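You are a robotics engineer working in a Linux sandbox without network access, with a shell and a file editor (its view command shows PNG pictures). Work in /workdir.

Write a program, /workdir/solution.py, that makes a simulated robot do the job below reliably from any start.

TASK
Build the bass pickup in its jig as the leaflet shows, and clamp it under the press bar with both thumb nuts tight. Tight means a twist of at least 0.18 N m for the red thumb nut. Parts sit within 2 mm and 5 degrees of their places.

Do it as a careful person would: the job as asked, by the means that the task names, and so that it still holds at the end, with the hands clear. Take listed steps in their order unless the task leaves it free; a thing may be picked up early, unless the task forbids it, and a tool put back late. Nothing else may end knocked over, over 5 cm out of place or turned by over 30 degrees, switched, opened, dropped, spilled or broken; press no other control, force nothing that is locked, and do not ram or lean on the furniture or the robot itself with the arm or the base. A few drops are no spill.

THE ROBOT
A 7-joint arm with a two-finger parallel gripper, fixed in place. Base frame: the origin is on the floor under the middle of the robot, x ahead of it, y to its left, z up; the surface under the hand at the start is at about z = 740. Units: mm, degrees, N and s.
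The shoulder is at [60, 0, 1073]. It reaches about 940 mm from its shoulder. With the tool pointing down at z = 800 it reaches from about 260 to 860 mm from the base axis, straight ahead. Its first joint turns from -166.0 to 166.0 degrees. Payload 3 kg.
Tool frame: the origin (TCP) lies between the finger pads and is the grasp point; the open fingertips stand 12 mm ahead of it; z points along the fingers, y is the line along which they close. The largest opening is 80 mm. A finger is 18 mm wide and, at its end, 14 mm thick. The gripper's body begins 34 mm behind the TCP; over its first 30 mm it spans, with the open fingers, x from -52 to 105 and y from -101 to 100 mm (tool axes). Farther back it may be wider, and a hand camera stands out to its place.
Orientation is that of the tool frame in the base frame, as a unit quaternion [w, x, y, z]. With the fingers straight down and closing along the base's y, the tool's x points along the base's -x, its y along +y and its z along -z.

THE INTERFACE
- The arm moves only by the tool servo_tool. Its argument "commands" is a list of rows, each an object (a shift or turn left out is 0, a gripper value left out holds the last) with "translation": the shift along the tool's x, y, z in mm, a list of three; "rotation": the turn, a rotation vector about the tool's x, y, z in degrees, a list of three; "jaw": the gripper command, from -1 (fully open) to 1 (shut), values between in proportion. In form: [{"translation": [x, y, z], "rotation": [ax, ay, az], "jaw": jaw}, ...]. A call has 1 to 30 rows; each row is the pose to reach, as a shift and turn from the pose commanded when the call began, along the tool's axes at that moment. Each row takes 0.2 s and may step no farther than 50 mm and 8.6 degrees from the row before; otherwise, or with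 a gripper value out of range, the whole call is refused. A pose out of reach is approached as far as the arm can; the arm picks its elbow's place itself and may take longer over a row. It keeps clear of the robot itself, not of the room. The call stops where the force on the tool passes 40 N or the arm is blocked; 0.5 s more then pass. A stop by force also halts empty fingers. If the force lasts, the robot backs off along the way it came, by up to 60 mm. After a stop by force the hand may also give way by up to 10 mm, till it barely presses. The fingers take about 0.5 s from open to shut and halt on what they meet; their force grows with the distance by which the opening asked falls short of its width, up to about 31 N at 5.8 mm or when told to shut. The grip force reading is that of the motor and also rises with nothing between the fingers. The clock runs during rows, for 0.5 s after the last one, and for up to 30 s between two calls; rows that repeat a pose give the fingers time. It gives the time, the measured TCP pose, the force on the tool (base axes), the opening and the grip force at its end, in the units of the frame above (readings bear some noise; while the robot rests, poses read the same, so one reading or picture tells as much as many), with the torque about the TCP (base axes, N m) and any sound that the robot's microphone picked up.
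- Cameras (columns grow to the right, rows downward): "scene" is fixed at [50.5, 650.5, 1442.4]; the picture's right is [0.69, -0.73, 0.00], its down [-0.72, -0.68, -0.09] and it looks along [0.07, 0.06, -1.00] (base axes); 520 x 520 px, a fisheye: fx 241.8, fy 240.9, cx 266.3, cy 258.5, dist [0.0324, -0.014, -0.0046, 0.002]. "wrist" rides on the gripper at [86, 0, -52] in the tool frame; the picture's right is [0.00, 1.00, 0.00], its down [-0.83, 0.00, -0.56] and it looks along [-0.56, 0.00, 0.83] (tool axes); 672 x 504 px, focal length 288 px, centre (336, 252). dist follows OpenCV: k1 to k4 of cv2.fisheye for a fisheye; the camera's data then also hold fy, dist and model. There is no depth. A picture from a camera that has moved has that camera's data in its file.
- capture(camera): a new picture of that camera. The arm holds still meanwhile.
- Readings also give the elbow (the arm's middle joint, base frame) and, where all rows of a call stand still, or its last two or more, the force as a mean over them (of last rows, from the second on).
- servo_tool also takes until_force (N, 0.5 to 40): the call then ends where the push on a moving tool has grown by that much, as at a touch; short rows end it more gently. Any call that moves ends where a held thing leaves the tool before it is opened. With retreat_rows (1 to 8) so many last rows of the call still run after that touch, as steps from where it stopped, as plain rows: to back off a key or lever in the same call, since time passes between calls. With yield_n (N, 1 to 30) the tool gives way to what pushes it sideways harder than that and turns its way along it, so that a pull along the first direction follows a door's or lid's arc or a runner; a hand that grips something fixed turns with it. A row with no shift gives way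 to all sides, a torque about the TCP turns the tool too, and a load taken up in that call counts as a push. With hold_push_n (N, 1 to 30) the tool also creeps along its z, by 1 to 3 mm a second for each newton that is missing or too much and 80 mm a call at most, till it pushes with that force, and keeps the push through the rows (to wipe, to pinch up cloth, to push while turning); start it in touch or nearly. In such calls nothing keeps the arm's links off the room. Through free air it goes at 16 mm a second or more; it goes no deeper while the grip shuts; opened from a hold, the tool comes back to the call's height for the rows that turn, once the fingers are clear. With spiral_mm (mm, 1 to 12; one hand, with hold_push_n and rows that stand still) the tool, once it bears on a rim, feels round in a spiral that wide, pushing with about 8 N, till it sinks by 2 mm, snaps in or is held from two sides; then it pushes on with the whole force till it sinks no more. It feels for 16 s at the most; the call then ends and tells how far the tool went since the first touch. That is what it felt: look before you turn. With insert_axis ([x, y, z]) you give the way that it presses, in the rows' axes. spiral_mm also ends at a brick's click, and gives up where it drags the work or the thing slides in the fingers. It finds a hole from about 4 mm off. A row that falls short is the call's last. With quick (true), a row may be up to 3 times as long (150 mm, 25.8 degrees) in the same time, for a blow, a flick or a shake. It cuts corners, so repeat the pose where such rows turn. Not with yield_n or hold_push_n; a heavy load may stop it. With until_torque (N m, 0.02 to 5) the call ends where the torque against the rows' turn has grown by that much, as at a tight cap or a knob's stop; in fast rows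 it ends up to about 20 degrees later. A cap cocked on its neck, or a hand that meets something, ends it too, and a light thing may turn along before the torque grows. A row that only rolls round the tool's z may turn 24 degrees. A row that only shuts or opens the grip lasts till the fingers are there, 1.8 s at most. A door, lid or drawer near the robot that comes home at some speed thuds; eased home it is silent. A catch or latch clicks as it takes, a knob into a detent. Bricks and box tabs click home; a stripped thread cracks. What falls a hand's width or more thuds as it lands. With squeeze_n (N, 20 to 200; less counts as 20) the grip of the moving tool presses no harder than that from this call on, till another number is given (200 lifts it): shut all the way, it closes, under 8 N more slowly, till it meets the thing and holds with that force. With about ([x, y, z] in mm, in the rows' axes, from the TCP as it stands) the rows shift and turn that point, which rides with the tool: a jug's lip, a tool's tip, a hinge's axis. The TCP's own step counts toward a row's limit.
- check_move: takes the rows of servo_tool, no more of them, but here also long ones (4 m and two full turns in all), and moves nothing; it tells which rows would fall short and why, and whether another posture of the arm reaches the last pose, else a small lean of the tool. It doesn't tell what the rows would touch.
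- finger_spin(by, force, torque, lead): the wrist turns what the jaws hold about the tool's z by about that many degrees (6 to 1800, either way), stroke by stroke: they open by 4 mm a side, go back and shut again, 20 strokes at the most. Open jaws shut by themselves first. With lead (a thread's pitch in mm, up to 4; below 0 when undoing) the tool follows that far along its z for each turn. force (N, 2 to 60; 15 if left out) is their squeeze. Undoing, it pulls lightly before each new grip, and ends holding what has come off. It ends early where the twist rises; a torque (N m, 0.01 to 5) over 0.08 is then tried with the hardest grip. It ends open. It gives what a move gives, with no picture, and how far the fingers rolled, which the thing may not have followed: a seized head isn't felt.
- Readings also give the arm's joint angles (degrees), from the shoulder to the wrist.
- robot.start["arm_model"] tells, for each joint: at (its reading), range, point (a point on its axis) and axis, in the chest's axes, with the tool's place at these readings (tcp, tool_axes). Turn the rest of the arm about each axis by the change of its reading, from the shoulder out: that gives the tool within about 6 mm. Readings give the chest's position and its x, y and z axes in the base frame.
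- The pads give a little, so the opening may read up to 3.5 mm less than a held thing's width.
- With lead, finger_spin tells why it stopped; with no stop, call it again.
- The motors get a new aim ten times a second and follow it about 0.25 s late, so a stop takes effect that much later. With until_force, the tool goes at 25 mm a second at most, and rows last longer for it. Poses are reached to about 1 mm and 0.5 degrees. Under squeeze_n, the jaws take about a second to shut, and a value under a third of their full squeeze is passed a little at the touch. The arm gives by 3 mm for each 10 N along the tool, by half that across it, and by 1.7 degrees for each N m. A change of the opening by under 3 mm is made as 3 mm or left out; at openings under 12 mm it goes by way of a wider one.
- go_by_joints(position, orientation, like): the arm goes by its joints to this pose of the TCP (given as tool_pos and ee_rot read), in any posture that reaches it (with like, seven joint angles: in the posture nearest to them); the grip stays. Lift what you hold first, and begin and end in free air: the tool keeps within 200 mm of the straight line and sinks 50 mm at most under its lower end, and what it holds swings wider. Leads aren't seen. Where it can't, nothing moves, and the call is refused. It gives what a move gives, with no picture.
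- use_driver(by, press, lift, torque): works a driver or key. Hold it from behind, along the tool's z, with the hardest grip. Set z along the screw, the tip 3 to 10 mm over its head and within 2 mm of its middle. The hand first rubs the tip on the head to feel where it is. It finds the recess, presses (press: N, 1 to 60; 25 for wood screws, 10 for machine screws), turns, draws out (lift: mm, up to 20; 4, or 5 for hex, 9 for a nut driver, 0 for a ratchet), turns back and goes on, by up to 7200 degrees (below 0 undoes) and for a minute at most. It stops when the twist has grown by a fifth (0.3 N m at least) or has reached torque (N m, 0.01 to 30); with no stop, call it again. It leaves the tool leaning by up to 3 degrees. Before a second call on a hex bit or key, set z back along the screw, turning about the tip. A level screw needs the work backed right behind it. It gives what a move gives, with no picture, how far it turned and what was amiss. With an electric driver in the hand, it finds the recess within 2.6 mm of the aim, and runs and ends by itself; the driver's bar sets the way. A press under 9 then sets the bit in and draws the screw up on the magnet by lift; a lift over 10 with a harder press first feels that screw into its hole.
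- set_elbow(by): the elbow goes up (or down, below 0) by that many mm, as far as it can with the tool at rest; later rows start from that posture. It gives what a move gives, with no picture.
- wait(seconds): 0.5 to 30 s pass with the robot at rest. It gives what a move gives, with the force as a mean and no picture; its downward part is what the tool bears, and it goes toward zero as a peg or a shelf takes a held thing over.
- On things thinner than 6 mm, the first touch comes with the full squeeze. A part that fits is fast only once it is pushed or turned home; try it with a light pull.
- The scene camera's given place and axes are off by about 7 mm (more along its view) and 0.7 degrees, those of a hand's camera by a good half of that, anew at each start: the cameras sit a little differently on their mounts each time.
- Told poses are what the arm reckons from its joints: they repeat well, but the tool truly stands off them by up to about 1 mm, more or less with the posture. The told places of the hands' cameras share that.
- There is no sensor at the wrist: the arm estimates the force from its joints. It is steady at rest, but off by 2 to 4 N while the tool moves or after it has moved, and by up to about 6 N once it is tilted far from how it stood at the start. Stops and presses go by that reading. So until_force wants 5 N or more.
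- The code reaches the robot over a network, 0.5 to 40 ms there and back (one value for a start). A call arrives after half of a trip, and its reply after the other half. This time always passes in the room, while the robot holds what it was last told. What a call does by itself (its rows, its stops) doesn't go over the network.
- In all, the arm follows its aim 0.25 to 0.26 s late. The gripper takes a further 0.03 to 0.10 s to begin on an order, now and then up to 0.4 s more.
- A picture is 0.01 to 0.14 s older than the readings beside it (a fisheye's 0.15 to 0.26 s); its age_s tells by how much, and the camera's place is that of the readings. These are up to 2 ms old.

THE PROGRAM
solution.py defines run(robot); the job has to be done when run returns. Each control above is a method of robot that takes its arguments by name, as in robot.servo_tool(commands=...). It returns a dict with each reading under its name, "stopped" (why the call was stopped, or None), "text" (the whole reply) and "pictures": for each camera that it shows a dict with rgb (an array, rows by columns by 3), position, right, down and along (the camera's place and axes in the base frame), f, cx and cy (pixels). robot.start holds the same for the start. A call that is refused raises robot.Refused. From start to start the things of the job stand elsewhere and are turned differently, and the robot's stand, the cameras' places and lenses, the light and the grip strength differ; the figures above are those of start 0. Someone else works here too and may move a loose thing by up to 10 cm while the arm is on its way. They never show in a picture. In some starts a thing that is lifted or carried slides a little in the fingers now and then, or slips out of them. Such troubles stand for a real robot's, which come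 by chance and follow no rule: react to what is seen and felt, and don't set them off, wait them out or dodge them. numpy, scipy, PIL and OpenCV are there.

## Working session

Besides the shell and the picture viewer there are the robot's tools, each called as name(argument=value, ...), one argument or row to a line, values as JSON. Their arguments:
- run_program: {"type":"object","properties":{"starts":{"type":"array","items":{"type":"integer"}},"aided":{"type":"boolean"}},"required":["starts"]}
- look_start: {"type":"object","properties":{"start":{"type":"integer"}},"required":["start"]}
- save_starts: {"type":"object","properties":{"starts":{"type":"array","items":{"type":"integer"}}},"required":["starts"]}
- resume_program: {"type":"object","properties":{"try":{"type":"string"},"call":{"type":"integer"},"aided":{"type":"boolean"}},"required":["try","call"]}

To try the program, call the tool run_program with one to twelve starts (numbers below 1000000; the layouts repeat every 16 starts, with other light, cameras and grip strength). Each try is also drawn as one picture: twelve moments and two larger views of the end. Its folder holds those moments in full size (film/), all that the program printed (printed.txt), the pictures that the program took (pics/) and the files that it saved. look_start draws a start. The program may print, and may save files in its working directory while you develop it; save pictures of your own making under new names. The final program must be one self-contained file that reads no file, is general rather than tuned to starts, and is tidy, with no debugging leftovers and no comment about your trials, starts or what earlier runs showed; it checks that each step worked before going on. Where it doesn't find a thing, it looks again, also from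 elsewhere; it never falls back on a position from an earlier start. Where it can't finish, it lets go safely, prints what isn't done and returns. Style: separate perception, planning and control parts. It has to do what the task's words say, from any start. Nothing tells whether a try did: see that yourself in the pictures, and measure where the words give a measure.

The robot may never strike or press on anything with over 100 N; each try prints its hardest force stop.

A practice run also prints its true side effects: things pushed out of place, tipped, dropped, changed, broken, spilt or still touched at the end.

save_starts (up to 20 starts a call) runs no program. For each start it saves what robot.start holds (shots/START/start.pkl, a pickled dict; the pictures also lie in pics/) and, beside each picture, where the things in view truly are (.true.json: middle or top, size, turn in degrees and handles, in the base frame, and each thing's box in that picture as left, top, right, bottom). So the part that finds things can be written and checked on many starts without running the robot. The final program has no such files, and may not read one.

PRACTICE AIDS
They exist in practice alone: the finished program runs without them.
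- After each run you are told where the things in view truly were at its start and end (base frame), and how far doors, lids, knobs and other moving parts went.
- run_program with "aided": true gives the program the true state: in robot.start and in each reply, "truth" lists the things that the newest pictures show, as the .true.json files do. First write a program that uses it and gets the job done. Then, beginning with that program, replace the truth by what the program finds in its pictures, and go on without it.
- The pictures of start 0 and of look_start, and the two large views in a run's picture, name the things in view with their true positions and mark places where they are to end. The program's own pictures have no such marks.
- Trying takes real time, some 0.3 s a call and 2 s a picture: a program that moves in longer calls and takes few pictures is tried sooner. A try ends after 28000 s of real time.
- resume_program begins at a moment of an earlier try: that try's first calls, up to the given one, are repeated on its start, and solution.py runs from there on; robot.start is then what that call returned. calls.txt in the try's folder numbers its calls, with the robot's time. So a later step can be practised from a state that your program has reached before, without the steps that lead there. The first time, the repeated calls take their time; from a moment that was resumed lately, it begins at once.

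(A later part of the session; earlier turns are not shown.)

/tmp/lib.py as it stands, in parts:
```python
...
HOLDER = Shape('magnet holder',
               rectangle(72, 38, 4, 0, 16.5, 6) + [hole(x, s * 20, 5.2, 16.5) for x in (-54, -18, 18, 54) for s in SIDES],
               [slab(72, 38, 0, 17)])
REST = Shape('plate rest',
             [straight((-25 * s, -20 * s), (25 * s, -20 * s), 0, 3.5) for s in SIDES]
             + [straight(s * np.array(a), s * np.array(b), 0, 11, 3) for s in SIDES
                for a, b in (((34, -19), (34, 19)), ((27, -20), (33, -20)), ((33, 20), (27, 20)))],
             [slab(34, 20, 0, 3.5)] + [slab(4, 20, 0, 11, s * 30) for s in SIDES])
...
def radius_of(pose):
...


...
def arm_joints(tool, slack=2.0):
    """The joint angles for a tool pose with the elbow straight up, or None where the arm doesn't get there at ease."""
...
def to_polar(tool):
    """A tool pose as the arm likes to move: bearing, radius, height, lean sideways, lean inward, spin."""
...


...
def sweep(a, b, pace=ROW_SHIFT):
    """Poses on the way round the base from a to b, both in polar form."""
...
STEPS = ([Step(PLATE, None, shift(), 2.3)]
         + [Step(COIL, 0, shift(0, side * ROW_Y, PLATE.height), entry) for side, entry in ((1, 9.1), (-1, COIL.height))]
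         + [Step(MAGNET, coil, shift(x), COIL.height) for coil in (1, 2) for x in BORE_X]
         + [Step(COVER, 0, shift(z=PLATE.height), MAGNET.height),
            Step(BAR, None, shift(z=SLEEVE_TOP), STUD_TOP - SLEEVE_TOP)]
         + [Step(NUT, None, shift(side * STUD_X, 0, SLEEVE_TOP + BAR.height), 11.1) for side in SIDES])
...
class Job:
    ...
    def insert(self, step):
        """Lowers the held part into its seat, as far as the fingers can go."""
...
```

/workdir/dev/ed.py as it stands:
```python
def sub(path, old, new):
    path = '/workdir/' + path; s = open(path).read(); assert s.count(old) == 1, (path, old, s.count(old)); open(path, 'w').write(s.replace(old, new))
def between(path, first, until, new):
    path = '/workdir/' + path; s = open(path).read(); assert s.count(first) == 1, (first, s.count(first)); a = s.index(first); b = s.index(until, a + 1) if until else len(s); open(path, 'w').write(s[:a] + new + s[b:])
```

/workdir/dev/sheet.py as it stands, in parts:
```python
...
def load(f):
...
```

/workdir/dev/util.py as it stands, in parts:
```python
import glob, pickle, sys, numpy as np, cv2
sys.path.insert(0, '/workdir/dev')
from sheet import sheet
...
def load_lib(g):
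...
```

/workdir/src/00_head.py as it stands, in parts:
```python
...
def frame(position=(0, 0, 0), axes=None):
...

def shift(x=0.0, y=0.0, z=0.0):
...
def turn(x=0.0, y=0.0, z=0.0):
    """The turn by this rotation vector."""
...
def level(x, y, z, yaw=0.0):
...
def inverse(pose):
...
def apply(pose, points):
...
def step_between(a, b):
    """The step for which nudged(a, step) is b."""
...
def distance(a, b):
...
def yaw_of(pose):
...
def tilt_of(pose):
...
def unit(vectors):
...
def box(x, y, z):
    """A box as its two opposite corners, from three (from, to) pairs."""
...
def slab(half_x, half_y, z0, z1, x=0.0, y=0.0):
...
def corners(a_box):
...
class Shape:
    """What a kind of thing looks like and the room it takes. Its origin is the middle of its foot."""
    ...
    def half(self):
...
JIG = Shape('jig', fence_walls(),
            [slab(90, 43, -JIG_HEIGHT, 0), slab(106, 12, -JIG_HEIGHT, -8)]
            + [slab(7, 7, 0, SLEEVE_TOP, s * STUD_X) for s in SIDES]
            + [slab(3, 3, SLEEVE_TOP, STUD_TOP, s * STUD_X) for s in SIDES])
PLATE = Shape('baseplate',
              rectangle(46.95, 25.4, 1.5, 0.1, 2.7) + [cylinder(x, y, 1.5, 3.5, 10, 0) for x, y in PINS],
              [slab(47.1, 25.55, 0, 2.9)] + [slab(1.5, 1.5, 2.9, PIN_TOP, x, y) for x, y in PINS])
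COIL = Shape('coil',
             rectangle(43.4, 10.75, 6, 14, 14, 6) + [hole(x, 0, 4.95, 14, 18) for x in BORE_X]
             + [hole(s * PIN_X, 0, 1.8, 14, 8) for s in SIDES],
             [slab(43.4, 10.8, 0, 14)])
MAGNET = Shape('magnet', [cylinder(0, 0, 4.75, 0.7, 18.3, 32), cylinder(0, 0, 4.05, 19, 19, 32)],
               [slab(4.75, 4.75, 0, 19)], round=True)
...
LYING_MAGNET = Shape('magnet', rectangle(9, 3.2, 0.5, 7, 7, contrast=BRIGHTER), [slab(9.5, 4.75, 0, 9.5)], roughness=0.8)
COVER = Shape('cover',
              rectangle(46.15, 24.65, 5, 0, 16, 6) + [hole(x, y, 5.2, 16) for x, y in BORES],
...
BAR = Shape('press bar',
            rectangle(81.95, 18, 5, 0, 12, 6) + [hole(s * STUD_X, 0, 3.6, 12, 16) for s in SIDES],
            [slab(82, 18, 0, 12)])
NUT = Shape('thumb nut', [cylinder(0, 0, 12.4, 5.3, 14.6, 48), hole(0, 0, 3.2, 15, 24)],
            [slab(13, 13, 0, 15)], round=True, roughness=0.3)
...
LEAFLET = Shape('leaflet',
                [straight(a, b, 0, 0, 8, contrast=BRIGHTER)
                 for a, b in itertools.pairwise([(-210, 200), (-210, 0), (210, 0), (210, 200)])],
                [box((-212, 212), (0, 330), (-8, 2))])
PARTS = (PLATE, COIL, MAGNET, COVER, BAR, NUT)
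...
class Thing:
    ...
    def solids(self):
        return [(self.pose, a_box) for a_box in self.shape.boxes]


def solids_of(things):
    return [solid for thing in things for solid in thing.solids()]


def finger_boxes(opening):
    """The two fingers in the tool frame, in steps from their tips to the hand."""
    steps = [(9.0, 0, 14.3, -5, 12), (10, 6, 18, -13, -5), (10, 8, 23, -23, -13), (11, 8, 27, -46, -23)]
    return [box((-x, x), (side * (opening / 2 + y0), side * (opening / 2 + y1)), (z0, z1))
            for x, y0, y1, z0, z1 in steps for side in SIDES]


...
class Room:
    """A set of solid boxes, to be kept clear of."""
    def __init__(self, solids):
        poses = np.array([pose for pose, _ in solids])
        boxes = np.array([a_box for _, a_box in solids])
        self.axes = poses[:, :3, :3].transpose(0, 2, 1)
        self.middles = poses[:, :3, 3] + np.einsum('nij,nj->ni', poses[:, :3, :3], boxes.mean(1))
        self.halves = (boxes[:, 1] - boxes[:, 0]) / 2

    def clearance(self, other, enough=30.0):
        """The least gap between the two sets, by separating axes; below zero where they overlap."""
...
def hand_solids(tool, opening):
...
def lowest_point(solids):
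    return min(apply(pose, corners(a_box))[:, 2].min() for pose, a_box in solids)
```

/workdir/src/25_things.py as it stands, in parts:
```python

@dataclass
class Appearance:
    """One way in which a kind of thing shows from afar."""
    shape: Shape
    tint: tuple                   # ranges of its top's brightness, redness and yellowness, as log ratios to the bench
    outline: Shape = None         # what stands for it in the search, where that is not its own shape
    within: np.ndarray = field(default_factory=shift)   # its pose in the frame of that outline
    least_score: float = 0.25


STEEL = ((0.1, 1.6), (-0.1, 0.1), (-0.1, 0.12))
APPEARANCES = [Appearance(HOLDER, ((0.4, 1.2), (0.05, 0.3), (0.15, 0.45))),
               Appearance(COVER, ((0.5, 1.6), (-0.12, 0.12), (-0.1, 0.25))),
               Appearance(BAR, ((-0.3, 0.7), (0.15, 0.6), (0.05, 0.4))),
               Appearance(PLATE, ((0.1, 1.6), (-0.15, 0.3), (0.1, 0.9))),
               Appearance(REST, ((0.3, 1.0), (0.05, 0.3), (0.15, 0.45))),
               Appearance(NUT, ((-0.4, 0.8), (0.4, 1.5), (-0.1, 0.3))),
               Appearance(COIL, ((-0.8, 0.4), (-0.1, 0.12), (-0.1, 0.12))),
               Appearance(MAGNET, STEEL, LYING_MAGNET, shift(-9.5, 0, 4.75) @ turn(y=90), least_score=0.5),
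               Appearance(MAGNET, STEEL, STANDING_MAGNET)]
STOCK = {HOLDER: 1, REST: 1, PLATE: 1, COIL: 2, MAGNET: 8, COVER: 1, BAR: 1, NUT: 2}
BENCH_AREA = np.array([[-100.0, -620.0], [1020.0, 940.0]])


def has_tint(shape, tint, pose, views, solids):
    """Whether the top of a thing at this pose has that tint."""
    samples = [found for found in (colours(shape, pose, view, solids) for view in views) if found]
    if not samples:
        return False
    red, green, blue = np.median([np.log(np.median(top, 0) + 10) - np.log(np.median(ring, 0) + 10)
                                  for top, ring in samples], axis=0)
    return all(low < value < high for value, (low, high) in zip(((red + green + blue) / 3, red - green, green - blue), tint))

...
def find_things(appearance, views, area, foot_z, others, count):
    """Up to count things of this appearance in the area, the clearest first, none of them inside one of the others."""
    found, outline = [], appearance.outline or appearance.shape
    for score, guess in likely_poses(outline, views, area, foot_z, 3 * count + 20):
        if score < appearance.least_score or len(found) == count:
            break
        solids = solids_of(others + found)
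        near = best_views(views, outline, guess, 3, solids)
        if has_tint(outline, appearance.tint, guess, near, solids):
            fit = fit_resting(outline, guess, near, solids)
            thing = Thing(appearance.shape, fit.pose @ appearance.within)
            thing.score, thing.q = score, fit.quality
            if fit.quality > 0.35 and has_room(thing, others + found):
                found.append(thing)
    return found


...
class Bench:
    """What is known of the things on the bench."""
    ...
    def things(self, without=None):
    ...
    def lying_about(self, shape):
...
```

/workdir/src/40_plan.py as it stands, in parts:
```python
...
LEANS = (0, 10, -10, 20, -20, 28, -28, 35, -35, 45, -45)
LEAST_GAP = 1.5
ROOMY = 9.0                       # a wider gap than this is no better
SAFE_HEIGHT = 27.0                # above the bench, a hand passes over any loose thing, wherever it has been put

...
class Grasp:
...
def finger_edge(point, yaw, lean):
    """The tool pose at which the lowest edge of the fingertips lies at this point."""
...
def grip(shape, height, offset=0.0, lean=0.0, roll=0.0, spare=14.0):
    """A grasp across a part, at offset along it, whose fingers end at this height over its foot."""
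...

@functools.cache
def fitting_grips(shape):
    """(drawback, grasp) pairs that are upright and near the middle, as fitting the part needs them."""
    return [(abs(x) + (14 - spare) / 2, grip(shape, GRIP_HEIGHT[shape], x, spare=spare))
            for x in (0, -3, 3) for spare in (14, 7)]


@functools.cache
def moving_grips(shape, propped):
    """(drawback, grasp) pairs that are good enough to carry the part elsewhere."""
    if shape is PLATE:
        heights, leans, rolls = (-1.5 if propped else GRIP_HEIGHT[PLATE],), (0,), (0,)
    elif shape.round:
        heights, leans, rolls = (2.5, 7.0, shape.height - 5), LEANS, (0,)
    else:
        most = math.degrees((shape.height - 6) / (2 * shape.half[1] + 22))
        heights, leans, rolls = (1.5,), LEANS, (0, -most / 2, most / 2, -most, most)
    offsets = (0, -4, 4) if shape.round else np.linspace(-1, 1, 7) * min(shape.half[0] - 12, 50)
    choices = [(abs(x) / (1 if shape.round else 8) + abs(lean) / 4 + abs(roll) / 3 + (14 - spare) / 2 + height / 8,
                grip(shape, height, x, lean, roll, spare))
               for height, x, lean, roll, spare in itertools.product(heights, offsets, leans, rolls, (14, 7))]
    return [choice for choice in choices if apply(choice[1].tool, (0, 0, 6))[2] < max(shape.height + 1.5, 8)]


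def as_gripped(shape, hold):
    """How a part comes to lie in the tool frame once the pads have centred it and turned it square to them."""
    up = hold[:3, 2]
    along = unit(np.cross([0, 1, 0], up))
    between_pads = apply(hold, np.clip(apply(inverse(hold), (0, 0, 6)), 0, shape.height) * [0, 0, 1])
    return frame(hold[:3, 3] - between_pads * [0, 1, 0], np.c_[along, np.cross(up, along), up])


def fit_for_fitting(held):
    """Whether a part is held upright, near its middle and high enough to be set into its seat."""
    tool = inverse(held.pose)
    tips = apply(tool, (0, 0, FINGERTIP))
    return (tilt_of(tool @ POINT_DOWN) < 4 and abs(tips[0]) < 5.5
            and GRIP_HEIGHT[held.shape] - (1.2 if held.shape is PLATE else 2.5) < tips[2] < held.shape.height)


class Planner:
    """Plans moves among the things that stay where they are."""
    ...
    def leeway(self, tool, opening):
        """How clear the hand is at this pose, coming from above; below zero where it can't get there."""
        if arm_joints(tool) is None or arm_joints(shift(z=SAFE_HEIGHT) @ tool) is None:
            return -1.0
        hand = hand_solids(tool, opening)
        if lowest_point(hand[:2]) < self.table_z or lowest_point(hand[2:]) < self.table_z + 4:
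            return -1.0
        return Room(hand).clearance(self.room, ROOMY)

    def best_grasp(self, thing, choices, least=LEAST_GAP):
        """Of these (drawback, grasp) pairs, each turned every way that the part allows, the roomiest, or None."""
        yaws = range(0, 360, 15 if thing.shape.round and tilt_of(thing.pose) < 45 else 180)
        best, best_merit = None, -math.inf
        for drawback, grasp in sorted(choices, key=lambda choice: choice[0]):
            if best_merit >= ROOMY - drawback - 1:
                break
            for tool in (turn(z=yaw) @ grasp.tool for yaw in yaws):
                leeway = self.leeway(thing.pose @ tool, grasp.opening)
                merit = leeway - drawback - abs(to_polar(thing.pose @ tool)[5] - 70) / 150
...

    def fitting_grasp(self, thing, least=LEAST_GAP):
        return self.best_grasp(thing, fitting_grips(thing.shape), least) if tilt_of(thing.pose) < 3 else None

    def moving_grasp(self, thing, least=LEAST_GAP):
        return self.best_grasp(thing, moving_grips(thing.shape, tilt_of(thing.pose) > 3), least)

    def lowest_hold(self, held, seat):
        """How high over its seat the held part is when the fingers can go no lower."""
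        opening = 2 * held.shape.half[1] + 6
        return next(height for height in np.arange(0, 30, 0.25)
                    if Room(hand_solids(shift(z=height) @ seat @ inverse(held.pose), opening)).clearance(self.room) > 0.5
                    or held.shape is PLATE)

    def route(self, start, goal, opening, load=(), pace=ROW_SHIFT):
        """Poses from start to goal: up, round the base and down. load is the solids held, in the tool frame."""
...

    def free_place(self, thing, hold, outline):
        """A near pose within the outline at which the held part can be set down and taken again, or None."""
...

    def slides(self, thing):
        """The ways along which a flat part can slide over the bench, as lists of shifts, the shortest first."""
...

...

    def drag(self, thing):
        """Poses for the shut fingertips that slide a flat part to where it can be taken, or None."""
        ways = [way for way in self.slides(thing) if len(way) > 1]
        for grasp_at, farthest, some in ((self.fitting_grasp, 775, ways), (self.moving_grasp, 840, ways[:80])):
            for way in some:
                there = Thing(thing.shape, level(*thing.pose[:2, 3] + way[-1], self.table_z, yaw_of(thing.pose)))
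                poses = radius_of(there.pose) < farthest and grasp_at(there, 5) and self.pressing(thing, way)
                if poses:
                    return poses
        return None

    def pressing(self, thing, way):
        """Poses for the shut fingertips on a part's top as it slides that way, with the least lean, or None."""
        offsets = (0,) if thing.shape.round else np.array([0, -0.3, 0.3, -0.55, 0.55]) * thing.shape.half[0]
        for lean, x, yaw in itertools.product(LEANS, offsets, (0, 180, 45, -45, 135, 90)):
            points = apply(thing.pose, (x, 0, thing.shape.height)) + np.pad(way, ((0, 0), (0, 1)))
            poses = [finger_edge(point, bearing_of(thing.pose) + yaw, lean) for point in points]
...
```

View /workdir/view/a.png

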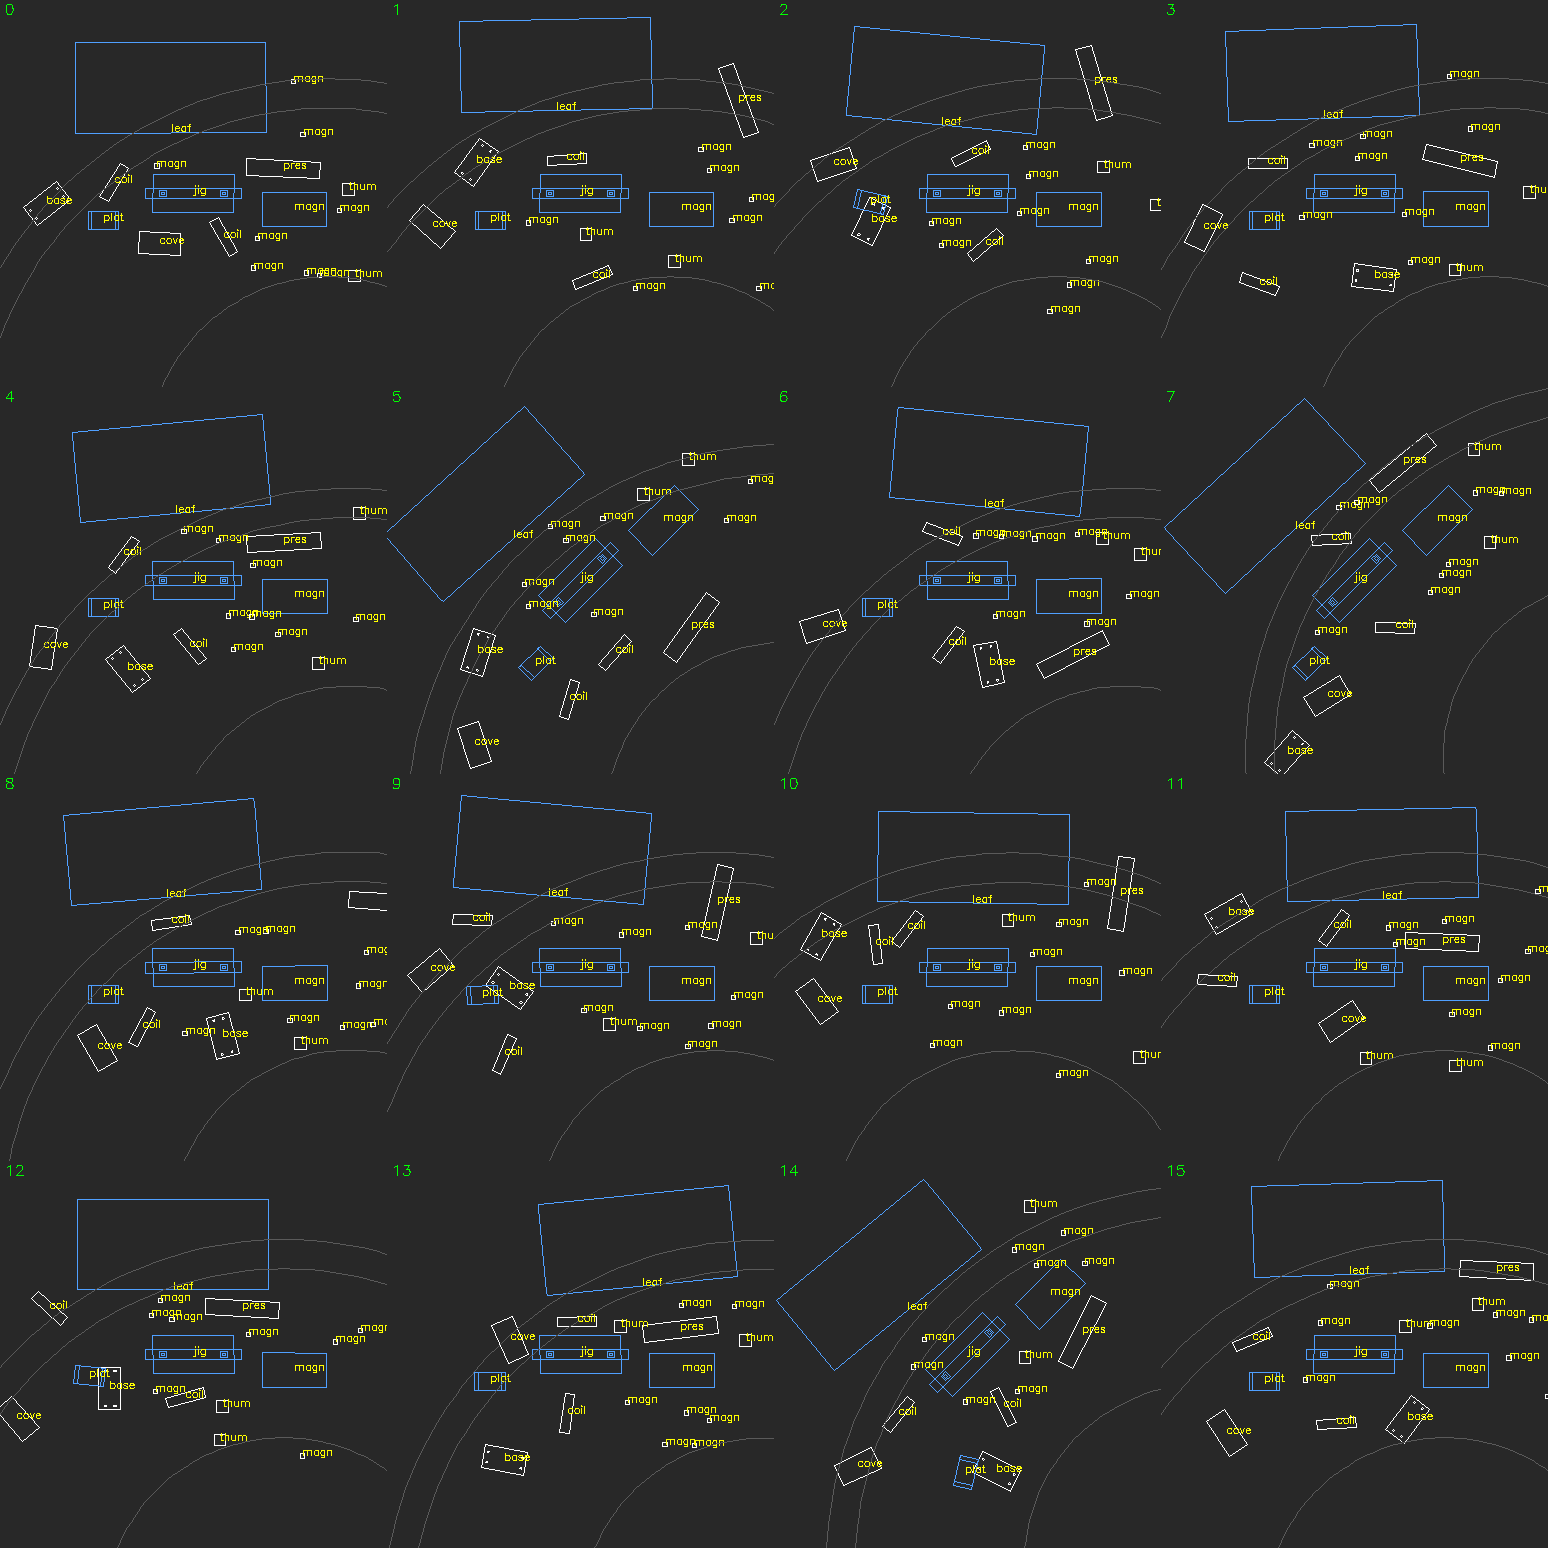

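```bash
cd /workdir; cp -r src /tmp/src_015; cat > /tmp/e1.py <<'E'
import sys; sys.path.insert(0,'/workdir/dev')
from ed import *
H='src/00_head.py'; P='src/40_plan.py'; T='src/25_things.py'
sub(H,"""COVER = Shape('cover',""","""ON_ITS_SIDE = shift(-9.5, 0, 4.75) @ turn(y=90)       # the pose of a fallen magnet in the frame of that stroke
END_FOR_END = shift(z=19) @ turn(x=180)
COVER = Shape('cover',""")
sub(H,"""        return [(self.pose, a_box) for a_box in self.shape.boxes]

""","""        return [(self.pose, a_box) for a_box in self.shape.boxes]

    @property
    def fallen(self):
        return tilt_of(self.pose) > 80

""")
sub(T,"LYING_MAGNET, shift(-9.5, 0, 4.75) @ turn(y=90), least","LYING_MAGNET, ON_ITS_SIDE, least")
sub(T,"            thing.score, thing.q = score, fit.quality\n","")
sub(P,"""SAFE_HEIGHT = 27.0 ""","""MOST_LEAN = 31.0                  # leaning farther toward the camera, the hand would set it on the bench
NEAR = 170.0                      # parts this near to one that can't be got at are cleared away
SAFE_HEIGHT = 27.0 """)
between(P,"def as_gripped(shape, hold):","def fit_for_fitting",'''@functools.cache
def fallen_grips(leans):
    """(drawback, grasp) pairs for a magnet on its side, with the hand leaning along it."""
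    return [((14 - spare) / 2 + abs(lean - leans[0]) / 4,
             Grasp(inverse(ON_ITS_SIDE) @ finger_edge((x, 0, 0.8), 0, lean), 2 * MAGNET.half[1] + spare))
            for lean in leans for x in ((4.5,) if lean < -45 else (0, -3, 3)) for spare in (14, 7)]


def as_gripped(thing, tool):
    """The part in the tool frame, once the pads have centred it and turned it square to them."""
    hold = inverse(tool) @ thing.pose
    if thing.fallen and hold[1, 1] < 0:
        hold = hold @ END_FOR_END
    up = hold[:3, 2]
    along = unit(np.cross([0, 1, 0], up))
    between_pads = apply(hold, np.clip(apply(inverse(hold), (0, 0, 6)), 0, thing.shape.height) * [0, 0, 1])
    return Thing(thing.shape, frame(hold[:3, 3] - between_pads * [0, 1, 0], np.c_[along, np.cross(up, along), up]))


def release_poses(held):
    """How a held part is let go over a level spot, and how it then comes to rest.

    A magnet that is a little aslant rocks upright. One that the hand can't lean far enough for is laid on its side.
    """
    beyond = math.degrees(math.atan2(held.pose[2, 0], -held.pose[2, 2])) % 360 - MOST_LEAN
    if held.shape is not MAGNET or not 0 < beyond < 120:
        return shift(), shift()
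    if beyond > 15:
        return ON_ITS_SIDE, ON_ITS_SIDE
    return shift(z=MAGNET.half[0] * math.sin(math.radians(beyond))) @ turn(y=beyond), shift()


''')
sub(P,"""        yaws = range(0, 360, 15 if thing.shape.round and tilt_of(thing.pose) < 45 else 180)
""","""        ways = [shift(), END_FOR_END] if thing.fallen else [turn(z=yaw) for yaw in range(0, 360, 15 if thing.shape.round else 180)]
""")
sub(P,"for tool in (turn(z=yaw) @ grasp.tool for yaw in yaws):","for tool in (way @ grasp.tool for way in ways):")
between(P,"    def fitting_grasp(self","    def lowest_hold",'''    def fitting_grasp(self, thing, least=LEAST_GAP):
        """A grasp with which the part can be fitted or, if it is a fallen magnet, stood up. Or None."""
        if thing.fallen:
            return self.best_grasp(thing, fallen_grips((-49,)), least)
        return self.best_grasp(thing, fitting_grips(thing.shape), least) if tilt_of(thing.pose) < 3 else None

    def moving_grasp(self, thing, least=LEAST_GAP, worst=math.inf):
        """A grasp with which the part can be carried elsewhere, with a drawback under worst. Or None."""
        choices = fallen_grips(LEANS[:7]) if thing.fallen else moving_grips(thing.shape, tilt_of(thing.pose) > 3)
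        return self.best_grasp(thing, [choice for choice in choices if choice[0] < worst], least)

''')
between(P,"    def free_place(self","    def slides(self",'''    def free_place(self, held, tool, outline, avoiding=()):
        """A near spot within the outline at which the held part can be set down and taken again, or None."""
        released, resting = release_poses(held)
        opening = 2 * held.shape.half[1] + 10
        grid = [level(x, y, self.table_z) for x in range(0, 900, 20) for y in range(-600, 900, 20)
                if cv2.pointPolygonTest(outline, (x, y), True) > 0.5 * held.shape.half[0]]
        for middle in sorted(grid, key=lambda middle: distance(middle, tool)):
            if (not 400 < radius_of(middle) < 770 or Room([(middle, slab(30, 30, 0, 19))]).clearance(self.room) < 0
                    or any(distance(middle, thing.pose) < NEAR + 30 for thing in avoiding)):
                continue
            spots = [middle @ turn(z=yaw) for yaw in range(0, 360, 30)]
            for spot in sorted(spots, key=lambda spot: np.linalg.norm(step_between(tool @ held.pose, spot @ released)[3:])):
                hand, placed = spot @ released @ inverse(held.pose), Thing(held.shape, spot @ resting)
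                lift = shift(z=max(0, self.table_z + 0.3 - lowest_point(hand_solids(hand, opening)[:2])))
                if (self.leeway(lift @ hand, opening) > 6 and Room(placed.solids()).clearance(self.room) > 15
                        and self.fitting_grasp(placed, 8)):
                    return lift @ spot
        return None

''')
between(P,"    def drag(self, thing):","    def pressing(",'''    def drag(self, thing):
        """Poses for the shut fingertips that slide a flat part to where it can be taken, or None."""
        ways = [way for way in self.slides(thing) if len(way) > 1]
        for grasp_at, farthest in ((self.fitting_grasp, 775), (functools.partial(self.moving_grasp, worst=4.5), 850),
                                   (self.moving_grasp, 850)):
            tried = []
            for way in ways:
                there = Thing(thing.shape, level(*thing.pose[:2, 3] + way[-1], self.table_z, yaw_of(thing.pose)))
                if radius_of(there.pose) < farthest and all(math.dist(way[-1], end) > len(tried) / 12 for end in tried):
                    tried.append(way[-1])
                    poses = grasp_at(there, 5) and self.pressing(thing, way)
                    if poses:
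                        return poses
        return None

''')
open('/workdir/'+P,'a').write('''

@dataclass
class Move:
    """What to do with a loose part: take it with a grasp, or drag it through some poses."""
    thing: Thing
    grasp: Grasp = None
    poses: list = None


def move_for(bench, things):
    """The easiest move that gets one of these things, or that gets it to where it can be taken. Or None."""
    planners = [(thing, Planner(bench.things(thing), bench.table_z)) for thing in things]
    for choose, (thing, planner) in itertools.product((Planner.fitting_grasp, Planner.moving_grasp), planners):
        grasp = choose(planner, thing)
        if grasp:
            return Move(thing, grasp=grasp)
    for thing, planner in planners:
        poses = thing.shape is not MAGNET and planner.drag(thing)
        if poses:
            return Move(thing, poses=poses)
    return None


def next_move(bench, shape):
    """The next move toward getting a part of this shape, if need be by clearing its neighbours away. Or None."""
    wanted = sorted(bench.lying_about(shape), key=lambda thing: distance(thing.pose, bench.jig.pose))
    others = sorted((other for other in bench.loose if other.shape in PARTS and other.shape is not shape),
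                    key=lambda other: distance(other.pose, wanted[0].pose))
    groups = [wanted] + [[other] for other in others if distance(other.pose, wanted[0].pose) < NEAR]
    return next(filter(None, (move_for(bench, things) for things in groups)), None)
''')
E
python3 /tmp/e1.py; cat > dev/sim.py <<'E'
"""Offline run of the fetch logic (things teleport). sim.py real|shuffled first last"""
import sys,time; sys.path.insert(0,'dev')
from util import *; m=load_lib(globals()); import inv; from top import top
np.set_printoptions(precision=0,suppress=True,linewidth=200)
S=dict(inv.S,leaflet=LEAFLET)
REAL={}
for run in sorted(glob.glob('runs/*/bench.pkl')): REAL[int(run.split('start')[1].split('/')[0])%16]=[Thing(S[n],p) for n,p in pickle.load(open(run,'rb'))]
def bench_of(ts):
    b=Bench(ts[0].pose,[t for t in ts if t.shape is LEAFLET][0]); b.loose=[t for t in ts if t.shape not in (JIG,LEAFLET)]; return b
POOL={s:[] for s in PARTS}
for ts in REAL.values():
    j=bench_of(ts).jig.pose
    for t in ts:
        if t.shape in PARTS: POOL[t.shape].append(apply(inverse(j),t.pose[:3,3])[:2])
def layout(kind,n):
    r=np.random.default_rng(n); ts=[Thing(t.shape,t.pose.copy()) for t in REAL[n%16]]
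    if kind=='real':
        for t in ts:
            if t.shape is LEAFLET: t.pose=shift(*r.normal(0,1.2,2))@t.pose
            elif t.shape is not JIG and tilt_of(t.pose)<3: t.pose=shift(*r.normal(0,0.7,2))@t.pose
        return bench_of(ts)
    b=bench_of([t for t in ts if t.shape not in PARTS]); leaf=b.fixed[1].pose; foot=level(*leaf[:3,3],yaw_of(leaf))
    for shape in (BAR,PLATE,COVER,COIL,COIL,NUT,NUT)+(MAGNET,)*8:
        while True:
            xy=POOL[shape][r.integers(len(POOL[shape]))]+r.normal(0,25,2); p=level(*apply(b.jig.pose,(*xy,0))[:2],b.table_z,r.uniform(0,360)); t=Thing(shape,p)
            if kind=='fallen' and shape is MAGNET and r.random()<0.3: t.pose=p@ON_ITS_SIDE
            if 320<radius_of(p)<870 and Room(t.solids()).clearance(Room(solids_of(b.things())+[(foot,box((-212,212),(0,300),(-10,30)))]))>15: break
        b.loose.append(t)
    return b
def play(b):
    outline=b.outline(); msg=[]; tz=b.table_z
    for step in STEPS:
        shape=step.shape; over=b.jig.pose@shift(z=50)@grip(shape,5).tool; at=over
        for _ in range(12):
            t0=time.time(); mv=next_move(b,shape); dt=time.time()-t0
            if mv is None: return False,msg+[f'STUCK {shape.name} r{radius_of(b.lying_about(shape)[0].pose):.0f} {dt:.0f}s']
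            th=mv.thing; tag=th.shape.name[:4]+('*' if th.shape is not shape else '')+('_' if th.fallen else '')
            if mv.poses:
                if Planner(b.things(),tz).route(at,shift(z=20)@mv.poses[0],50) is None: return False,msg+['NOROUTE drag '+tag]
                th.pose=level(*(th.pose+mv.poses[-1]-mv.poses[0])[:2,3],tz,yaw_of(th.pose)); at=shift(z=27)@mv.poses[-1]
                msg.append(f'drag {tag} {len(mv.poses)*8} {dt:.0f}s'); continue
            tool=th.pose@mv.grasp.tool
            if Planner(b.things(),tz).route(at,shift(z=27)@tool,mv.grasp.opening) is None: return False,msg+['NOROUTE to '+tag]
            b.loose.remove(th); held=as_gripped(th,tool); P=Planner(b.things(),tz); at=shift(z=29)@tool
            if th.shape is shape and fit_for_fitting(held):
                if P.route(at,over,2*shape.half[1],held.solids()) is None: return False,msg+['NOROUTE back '+tag]
                break
            spot=P.free_place(held,at,outline,[] if th.shape is shape else b.lying_about(shape))
            if spot is None: return False,msg+['NOPLACE '+tag]
            rel,rest=release_poses(held); goal=shift(z=8)@spot@rel@inverse(held.pose)
            if P.route(at,goal,2*th.shape.half[1],held.solids()) is None: return False,msg+['NOROUTE place '+tag]
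            b.loose.append(Thing(th.shape,level(*spot[:2,3],tz,yaw_of(spot))@rest)); at=shift(z=20)@goal; msg.append(f'move {tag}')
        else: return False,msg+['LOOP '+shape.name]
    return True,msg
if __name__=='__main__':
    for n in (range(int(sys.argv[2]),int(sys.argv[3])) if len(sys.argv)==4 else map(int,sys.argv[2].split(','))):
        b=layout(sys.argv[1],n); t0=time.time(); ok,msg=play(b); print(n,n%16,'ok ' if ok else 'BAD',f'{time.time()-t0:.0f}s','; '.join(msg),flush=True)
        if not ok: pickle.dump([(t.shape.name,t.pose) for t in b.things()],open(f'/tmp/bad_{sys.argv[1]}{n}.pkl','wb'))
E
export OMP_NUM_THREADS=1; (timeout 560 python3 dev/sim.py real 0 32 > /tmp/s1.txt 2>&1 &) ; sleep 1; timeout 560 python3 dev/sim.py shuffled 0 40 > /tmp/s2.txt 2>&1; cat /tmp/s1.txt; echo; cat /tmp/s2.txt
```

```text
0 0 ok  4s drag base 88 1s; move magn
1 1 ok  3s move pres
2 2 ok  4s move base; move coil; move cove; move pres
3 3 ok  3s move coil; move magn; move cove
4 4 ok  4s drag coil 56 1s; move coil; move magn; move cove
5 5 ok  3s move magn; move thum
6 6 ok  3s move coil; move magn; move cove
7 7 ok  4s move coil; move magn; move magn; drag pres 48 1s
8 8 ok  3s move coil
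9 9 ok  4s move base; move coil; drag cove 120 1s
10 10 ok  4s move coil; move magn
11 11 ok  3s drag base 64 1s
12 12 ok  4s drag base 32 0s; move coil; move coil; drag pres 112 2s
13 13 ok  3s move coil; move cove
14 14 BAD 4s move base; move magn; move magn; move cove; NOROUTE place thum
15 15 ok  2s 
16 0 ok  4s drag base 88 0s; move magn
17 1 ok  2s move pres
18 2 ok  3s move base; move coil; move cove; move pres
19 3 ok  3s move coil; move magn; move cove
20 4 ok  4s drag coil 56 1s; move coil; move magn; move cove
21 5 ok  3s move magn; move thum
22 6 ok  3s move coil; move magn; move cove
23 7 ok  4s move coil; move magn; move magn; drag pres 48 1s
24 8 ok  3s move coil
25 9 ok  4s move base; move coil; drag cove 120 1s
26 10 ok  4s move coil; move magn
27 11 ok  5s drag base 64 1s
28 12 ok  5s drag base 32 0s; move coil; move coil; drag pres 112 2s

0 0 ok  4s move coil; move cove; move pres
1 1 ok  2s 
2 2 ok  3s 
3 3 ok  3s move coil; move pres
4 4 ok  2s move coil
5 5 ok  3s move coil; move coil; move magn; move thum
6 6 ok  4s move magn; move cove; move pres
7 7 ok  4s move coil; move magn; move magn; move magn; move magn; move cove; move thum
8 8 ok  3s move coil; move magn; move pres
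9 9 ok  3s move cove
10 10 ok  2s 
11 11 ok  3s 
12 12 ok  4s drag base 56 0s; move magn
13 13 ok  2s 
14 14 ok  4s move magn; move magn; move thum; move thum
15 15 ok  2s move pres
16 0 ok  3s move coil
17 1 ok  3s move coil; move coil; move pres
18 2 ok  3s move coil
19 3 ok  3s drag base 56 0s; move coil; move cove
20 4 ok  3s drag cove 72 1s
21 5 ok  4s move coil; move magn; move magn; move magn
22 6 ok  2s move coil; move cove
23 7 ok  3s move coil; move magn; move magn; move cove
24 8 ok  3s drag coil 24 1s; move coil
25 9 ok  2s move coil; move cove
26 10 ok  3s 
27 11 ok  5s move base; move magn
28 12 ok  4s drag base 32 0s
29 13 ok  4s move coil; move magn; move cove; drag pres 32 1s
30 14 ok  3s move coil; move magn; move thum
31 15 ok  2s 
32 0 ok  3s move coil
33 1 ok  2s move cove
34 2 ok  3s move base
35 3 ok  2s move coil; move coil; move pres
36 4 ok  14s drag coil 64 12s; move coil
37 5 ok  4s move magn; move magn; move magn; move thum
38 6 ok  15s drag coil 96 12s; move coil; move cove
39 7 ok  3s move magn; move pres; move thum
```

```bash
cd /workdir; export OMP_NUM_THREADS=1; cat /tmp/s1.txt | tail -4; cat > dev/t21.py <<'E'
import sys; sys.path.insert(0,'dev')
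from sim import *
ts=[Thing(S[n],p) for n,p in pickle.load(open('/tmp/bad_real14.pkl','rb'))]
b=layout('real',14); outline=b.outline(); b.loose=[t for t in b.loose if t.shape in (NUT,HOLDER,REST)]
th=max(b.lying_about(NUT),key=lambda t:radius_of(t.pose)); P=Planner(b.things(th),b.table_z); g=P.moving_grasp(th); tool=th.pose@g.tool
print(to_polar(tool),arm_joints(tool),arm_joints(shift(z=27)@tool),arm_joints(shift(z=29)@tool,0.5))
held=as_gripped(th,tool); at=shift(z=29)@tool; spot=P.free_place(held,at,outline); rel,_=release_poses(held); goal=shift(z=8)@spot@rel@inverse(held.pose)
print(to_polar(goal),arm_joints(goal),rel)
b=layout('real',29); th=max(b.lying_about(COIL),key=lambda t:t.pose[0,3]); P=Planner(b.things(th),b.table_z)
t0=time.time(); ways=[w for w in P.slides(th) if len(w)>1]; print(len(ways),time.time()-t0)
t0=time.time(); print(P.moving_grasp(th),time.time()-t0); t0=time.time(); print(P.moving_grasp(th,worst=4.5),time.time()-t0,sum(d<4.5 for d,g in moving_grips(COIL,False)),len(moving_grips(COIL,False)))
for w in ways[::40]:
    t0=time.time(); there=Thing(th.shape, level(*th.pose[:2, 3] + w[-1], b.table_z, yaw_of(th.pose)))
    print(w[-1],round(radius_of(there.pose)),P.fitting_grasp(there,5) is not None,P.moving_grasp(there,5,4.5) is not None,P.moving_grasp(there,5) is not None,P.pressing(th,w) is not None,round(time.time()-t0,1))
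E
timeout 500 python3 dev/t21.py
```

```text
25 9 ok  4s move base; move coil; drag cove 120 1s
26 10 ok  4s move coil; move magn
27 11 ok  5s drag base 64 1s
28 12 ok  5s drag base 32 0s; move coil; move coil; drag pres 112 2s
[ 26. 879. 757.   2. -35. 184.] [  26.   85.    0.   38.    6.   22. -188.] [  26.   79.    0.   46.    6.   21. -189.] [  26.   78.    0.   46.    6.   21. -189.]
[ 33. 758. 765.  -2. -35. 177.] None [[1. 0. 0. 0.]
 [0. 1. 0. 0.]
 [0. 0. 1. 0.]
 [0. 0. 0. 1.]]
645 0.14392828941345215
None 0.7447364330291748
None 0.0331873893737793 26 574
[-8.  0.] 767 False False False True 0.8
[32. -8.] 797 False False False True 0.7
[ 24. -48.] 771 False False False True 0.8
[  40. -104.] 761 False False False True 0.9
[ 48. 136.] 891 False False False False 1.1
[ 80. 160.] 930 False False False False 1.1
[104. 152.] 945 False False False False 1.1
[128. 136.] 955 False False False False 1.1
[128. 168.] 974 False False False False 1.1
[136. 176.] 985 False False False False 1.1
[152. 160.] 989 False False False False 1.2
[168. 144.] 993 False False False False 1.2
[176. 144.] 999 False False False False 1.2
[160. 200.] 1018 False False False False 1.2
[136. 240.] 1024 False False False False 1.2
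[160. 232.] 1038 False False False False 1.3
[192. 168.] 1026 False False False False 1.3
```

```bash
cd /workdir; cat > /tmp/e2.py <<'E'
import sys; sys.path.insert(0,'/workdir/dev')
from ed import *
H='src/00_head.py'; P='src/40_plan.py'
between(P,"        if arm_joints(tool) is None or arm_joints(shift(z=SAFE_HEIGHT)","    def best_grasp",'''        hand = Room(hand_solids(tool, opening))
        if hand.lowest[:2].min() < self.table_z or hand.lowest[2:].min() < self.table_z + 4:
            return -1.0
        gap = hand.clearance(self.room, ROOMY)
        if gap > 0 and any(arm_joints(shift(z=height) @ tool) is None for height in np.linspace(0, SAFE_HEIGHT + 3, 4)):
            return -1.0
        return gap

''')
sub(H,"""        self.halves = (boxes[:, 1] - boxes[:, 0]) / 2
""","""        self.halves = (boxes[:, 1] - boxes[:, 0]) / 2
        self.lowest = self.middles[:, 2] - (np.abs(self.axes[..., 2]) * self.halves).sum(1)
""")
sub(H,"    return min(apply(pose, corners(a_box))[:, 2].min() for pose, a_box in solids)","    return Room(solids).lowest.min()")
sub(H,"def finger_boxes(opening):","@functools.lru_cache\ndef finger_boxes(opening):")
sub(P,"""        heights, leans, rolls = (1.5,), LEANS, (0, -most / 2, most / 2, -most, most)
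""","""        heights, leans, rolls = (1.5, 5.0), LEANS, (0, -most / 2, most / 2, -most, most)
""")
sub(P,"""    return [choice for choice in choices if apply(choice[1].tool, (0, 0, 6))[2] < max(shape.height + 1.5, 8)]""",
"""    return [(drawback, grasp) for drawback, grasp in choices
            if apply(grasp.tool, (0, 0, 6))[2] < max(shape.height + 1.5, 8)
            and max(lowest_point([finger]) for finger in hand_solids(grasp.tool, 2 * shape.half[1])[:2]) < max(shape.height - 4, 1)]""")
sub(P,"""        for grasp_at, farthest in ((self.fitting_grasp, 775), (functools.partial(self.moving_grasp, worst=4.5), 850),
                                   (self.moving_grasp, 850)):
""","""        for grasp_at, least, farthest in ((self.fitting_grasp, 5, 775), (self.moving_grasp, 5, 850), (self.moving_grasp, 3, 850)):
""")
sub(P,"poses = grasp_at(there, 5) and self.pressing(thing, way)","poses = grasp_at(there, least) and self.pressing(thing, way)")
sub(P,"> len(tried) / 12 for","> len(tried) / 2 for")
sub(P,'''least=LEAST_GAP, worst=math.inf):
        """A grasp with which the part can be carried elsewhere, with a drawback under worst. Or None."""''','''least=LEAST_GAP):
        """A grasp with which the part can be carried elsewhere, or None."""''')
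sub(P,"return self.best_grasp(thing, [choice for choice in choices if choice[0] < worst], least)","return self.best_grasp(thing, choices, least)")
sub(P,"NEAR = 170.0 ","NEAR = 220.0 ")
E
python3 /tmp/e2.py; export OMP_NUM_THREADS=1; (timeout 400 python3 dev/sim.py real 13,29,45,61,77,93,109,125,141,157,14,30,46,62,78,94 > /tmp/s1.txt 2>&1 &) ; sleep 1; timeout 400 python3 dev/sim.py shuffled 40 140 > /tmp/s2.txt 2>&1; cat /tmp/s1.txt; echo; grep -c ok /tmp/s2.txt; grep 'BAD\|\*' /tmp/s2.txt; tail -1 /tmp/s2.txt
```

```text
13 13 ok  3s move coil; move cove
29 13 ok  18s drag coil 16 15s; move coil; move cove
45 13 ok  17s drag coil 16 15s; move coil; move cove
61 13 ok  17s drag coil 16 15s; move coil; move cove
77 13 ok  16s drag coil 136 14s; move coil; move cove
93 13 ok  17s drag coil 176 14s; move coil; move cove
109 13 ok  15s drag coil 112 13s; move coil; move cove
125 13 ok  17s drag coil 16 14s; move coil; move cove
141 13 ok  18s drag coil 16 15s; move coil; move cove
157 13 ok  19s drag coil 16 17s; move coil; move cove
14 14 ok  4s move base; move magn; move magn; move cove; move thum
30 14 ok  4s move base; move magn; move cove; move thum
46 14 ok  4s move base; move magn; move cove; move thum
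62 14 ok  4s move base; move magn; move cove; move thum
78 14 ok  4s move base; move magn; move cove; move thum
94 14 ok  4s move base; move magn; move magn; move cove; move thum

96
44 12 BAD 4s move base; move coil; move magn; NOROUTE to pres
82 2 BAD 4s NOROUTE to magn
120 8 BAD 2s move coil; NOROUTE place coil
130 2 BAD 5s move coil; drag coil 80 1s; NOROUTE to magn
139 11 ok  3s 
```

```bash
cd /workdir; export OMP_NUM_THREADS=1; cat > dev/t22.py <<'E'
import sys; sys.path.insert(0,'dev')
from sim import *
_r=m.Planner.route
def route(self,start,goal,*a,**k):
    r=_r(self,start,goal,*a,**k)
    if r is None:
        print('start',to_polar(start),arm_joints(start,0.5),'\ngoal',to_polar(goal),arm_joints(goal,0.5),[arm_joints(shift(z=h)@goal,0.5) is not None for h in range(-27,60,4)])
        print([arm_joints(t,0.5) is not None for t in sweep(to_polar(shift(z=20)@start),to_polar(goal),30)])
    return r
m.Planner.route=route
for n in map(int,sys.argv[2].split(',')): print(n,play(layout(sys.argv[1],n)))
E
python3 dev/t22.py shuffled 44,82,120,130 | sed 's/True, /T/g; s/False, /f/g'
```

```text
start [ 19. 618. 823.   0.  -0.  71.] [ 19.  33.   0. 112.   0.  36. -71.] 
goal [ -5. 861. 783.  -5. -27. -11.] [ -5.  74.   0.  51. -11.  28.  20.] [TTTTTTTTTTTTTTTTTTTTTTrue]
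[TTTTTTTTTTTTTTTTTTTrue]
44 (f['move base', 'move coil', 'move magn', 'NOROUTE to pres'])
start [ 19. 619. 823.   0.  -0.  71.] [ 19.  33.   0. 112.   0.  36. -71.] 
goal [ -2. 854. 784.  -3. -20.  -9.] [-2. 77.  0. 43. -5. 41. 12.] [TTTTTTTTTTTTTTTTTTTTTTrue]
[TTTTTTTTTTTTTTTTTrue]
82 (f['NOROUTE to magn'])
start [ 42. 864. 785.  -6. -27. 168.] [  42.   75.    0.   49.  -11.   29. -159.] 
goal [ 49. 707. 764.  18. -21. 221.] [50. 49.  0. 97. 56. 21. 89.] [TTTTTTTTTTTTTTTTTTTTTTrue]
[TTTTffffffTTrue]
120 (f['move coil', 'NOROUTE place coil'])
start [ 19. 619. 823.   0.  -0.  71.] [ 19.  33.   0. 112.   0.  36. -71.] 
goal [ -3. 864. 784.  30. -33. 222.] [-6. 77.  0. 46. 57. 37. 94.] [TTTTTTTTTTTTTTTTTTTTTTrue]
[TTTTTTTTTTTTTTfffffffffTTrue]
130 (f['move coil', 'drag coil 80 1s', 'NOROUTE to magn'])
```

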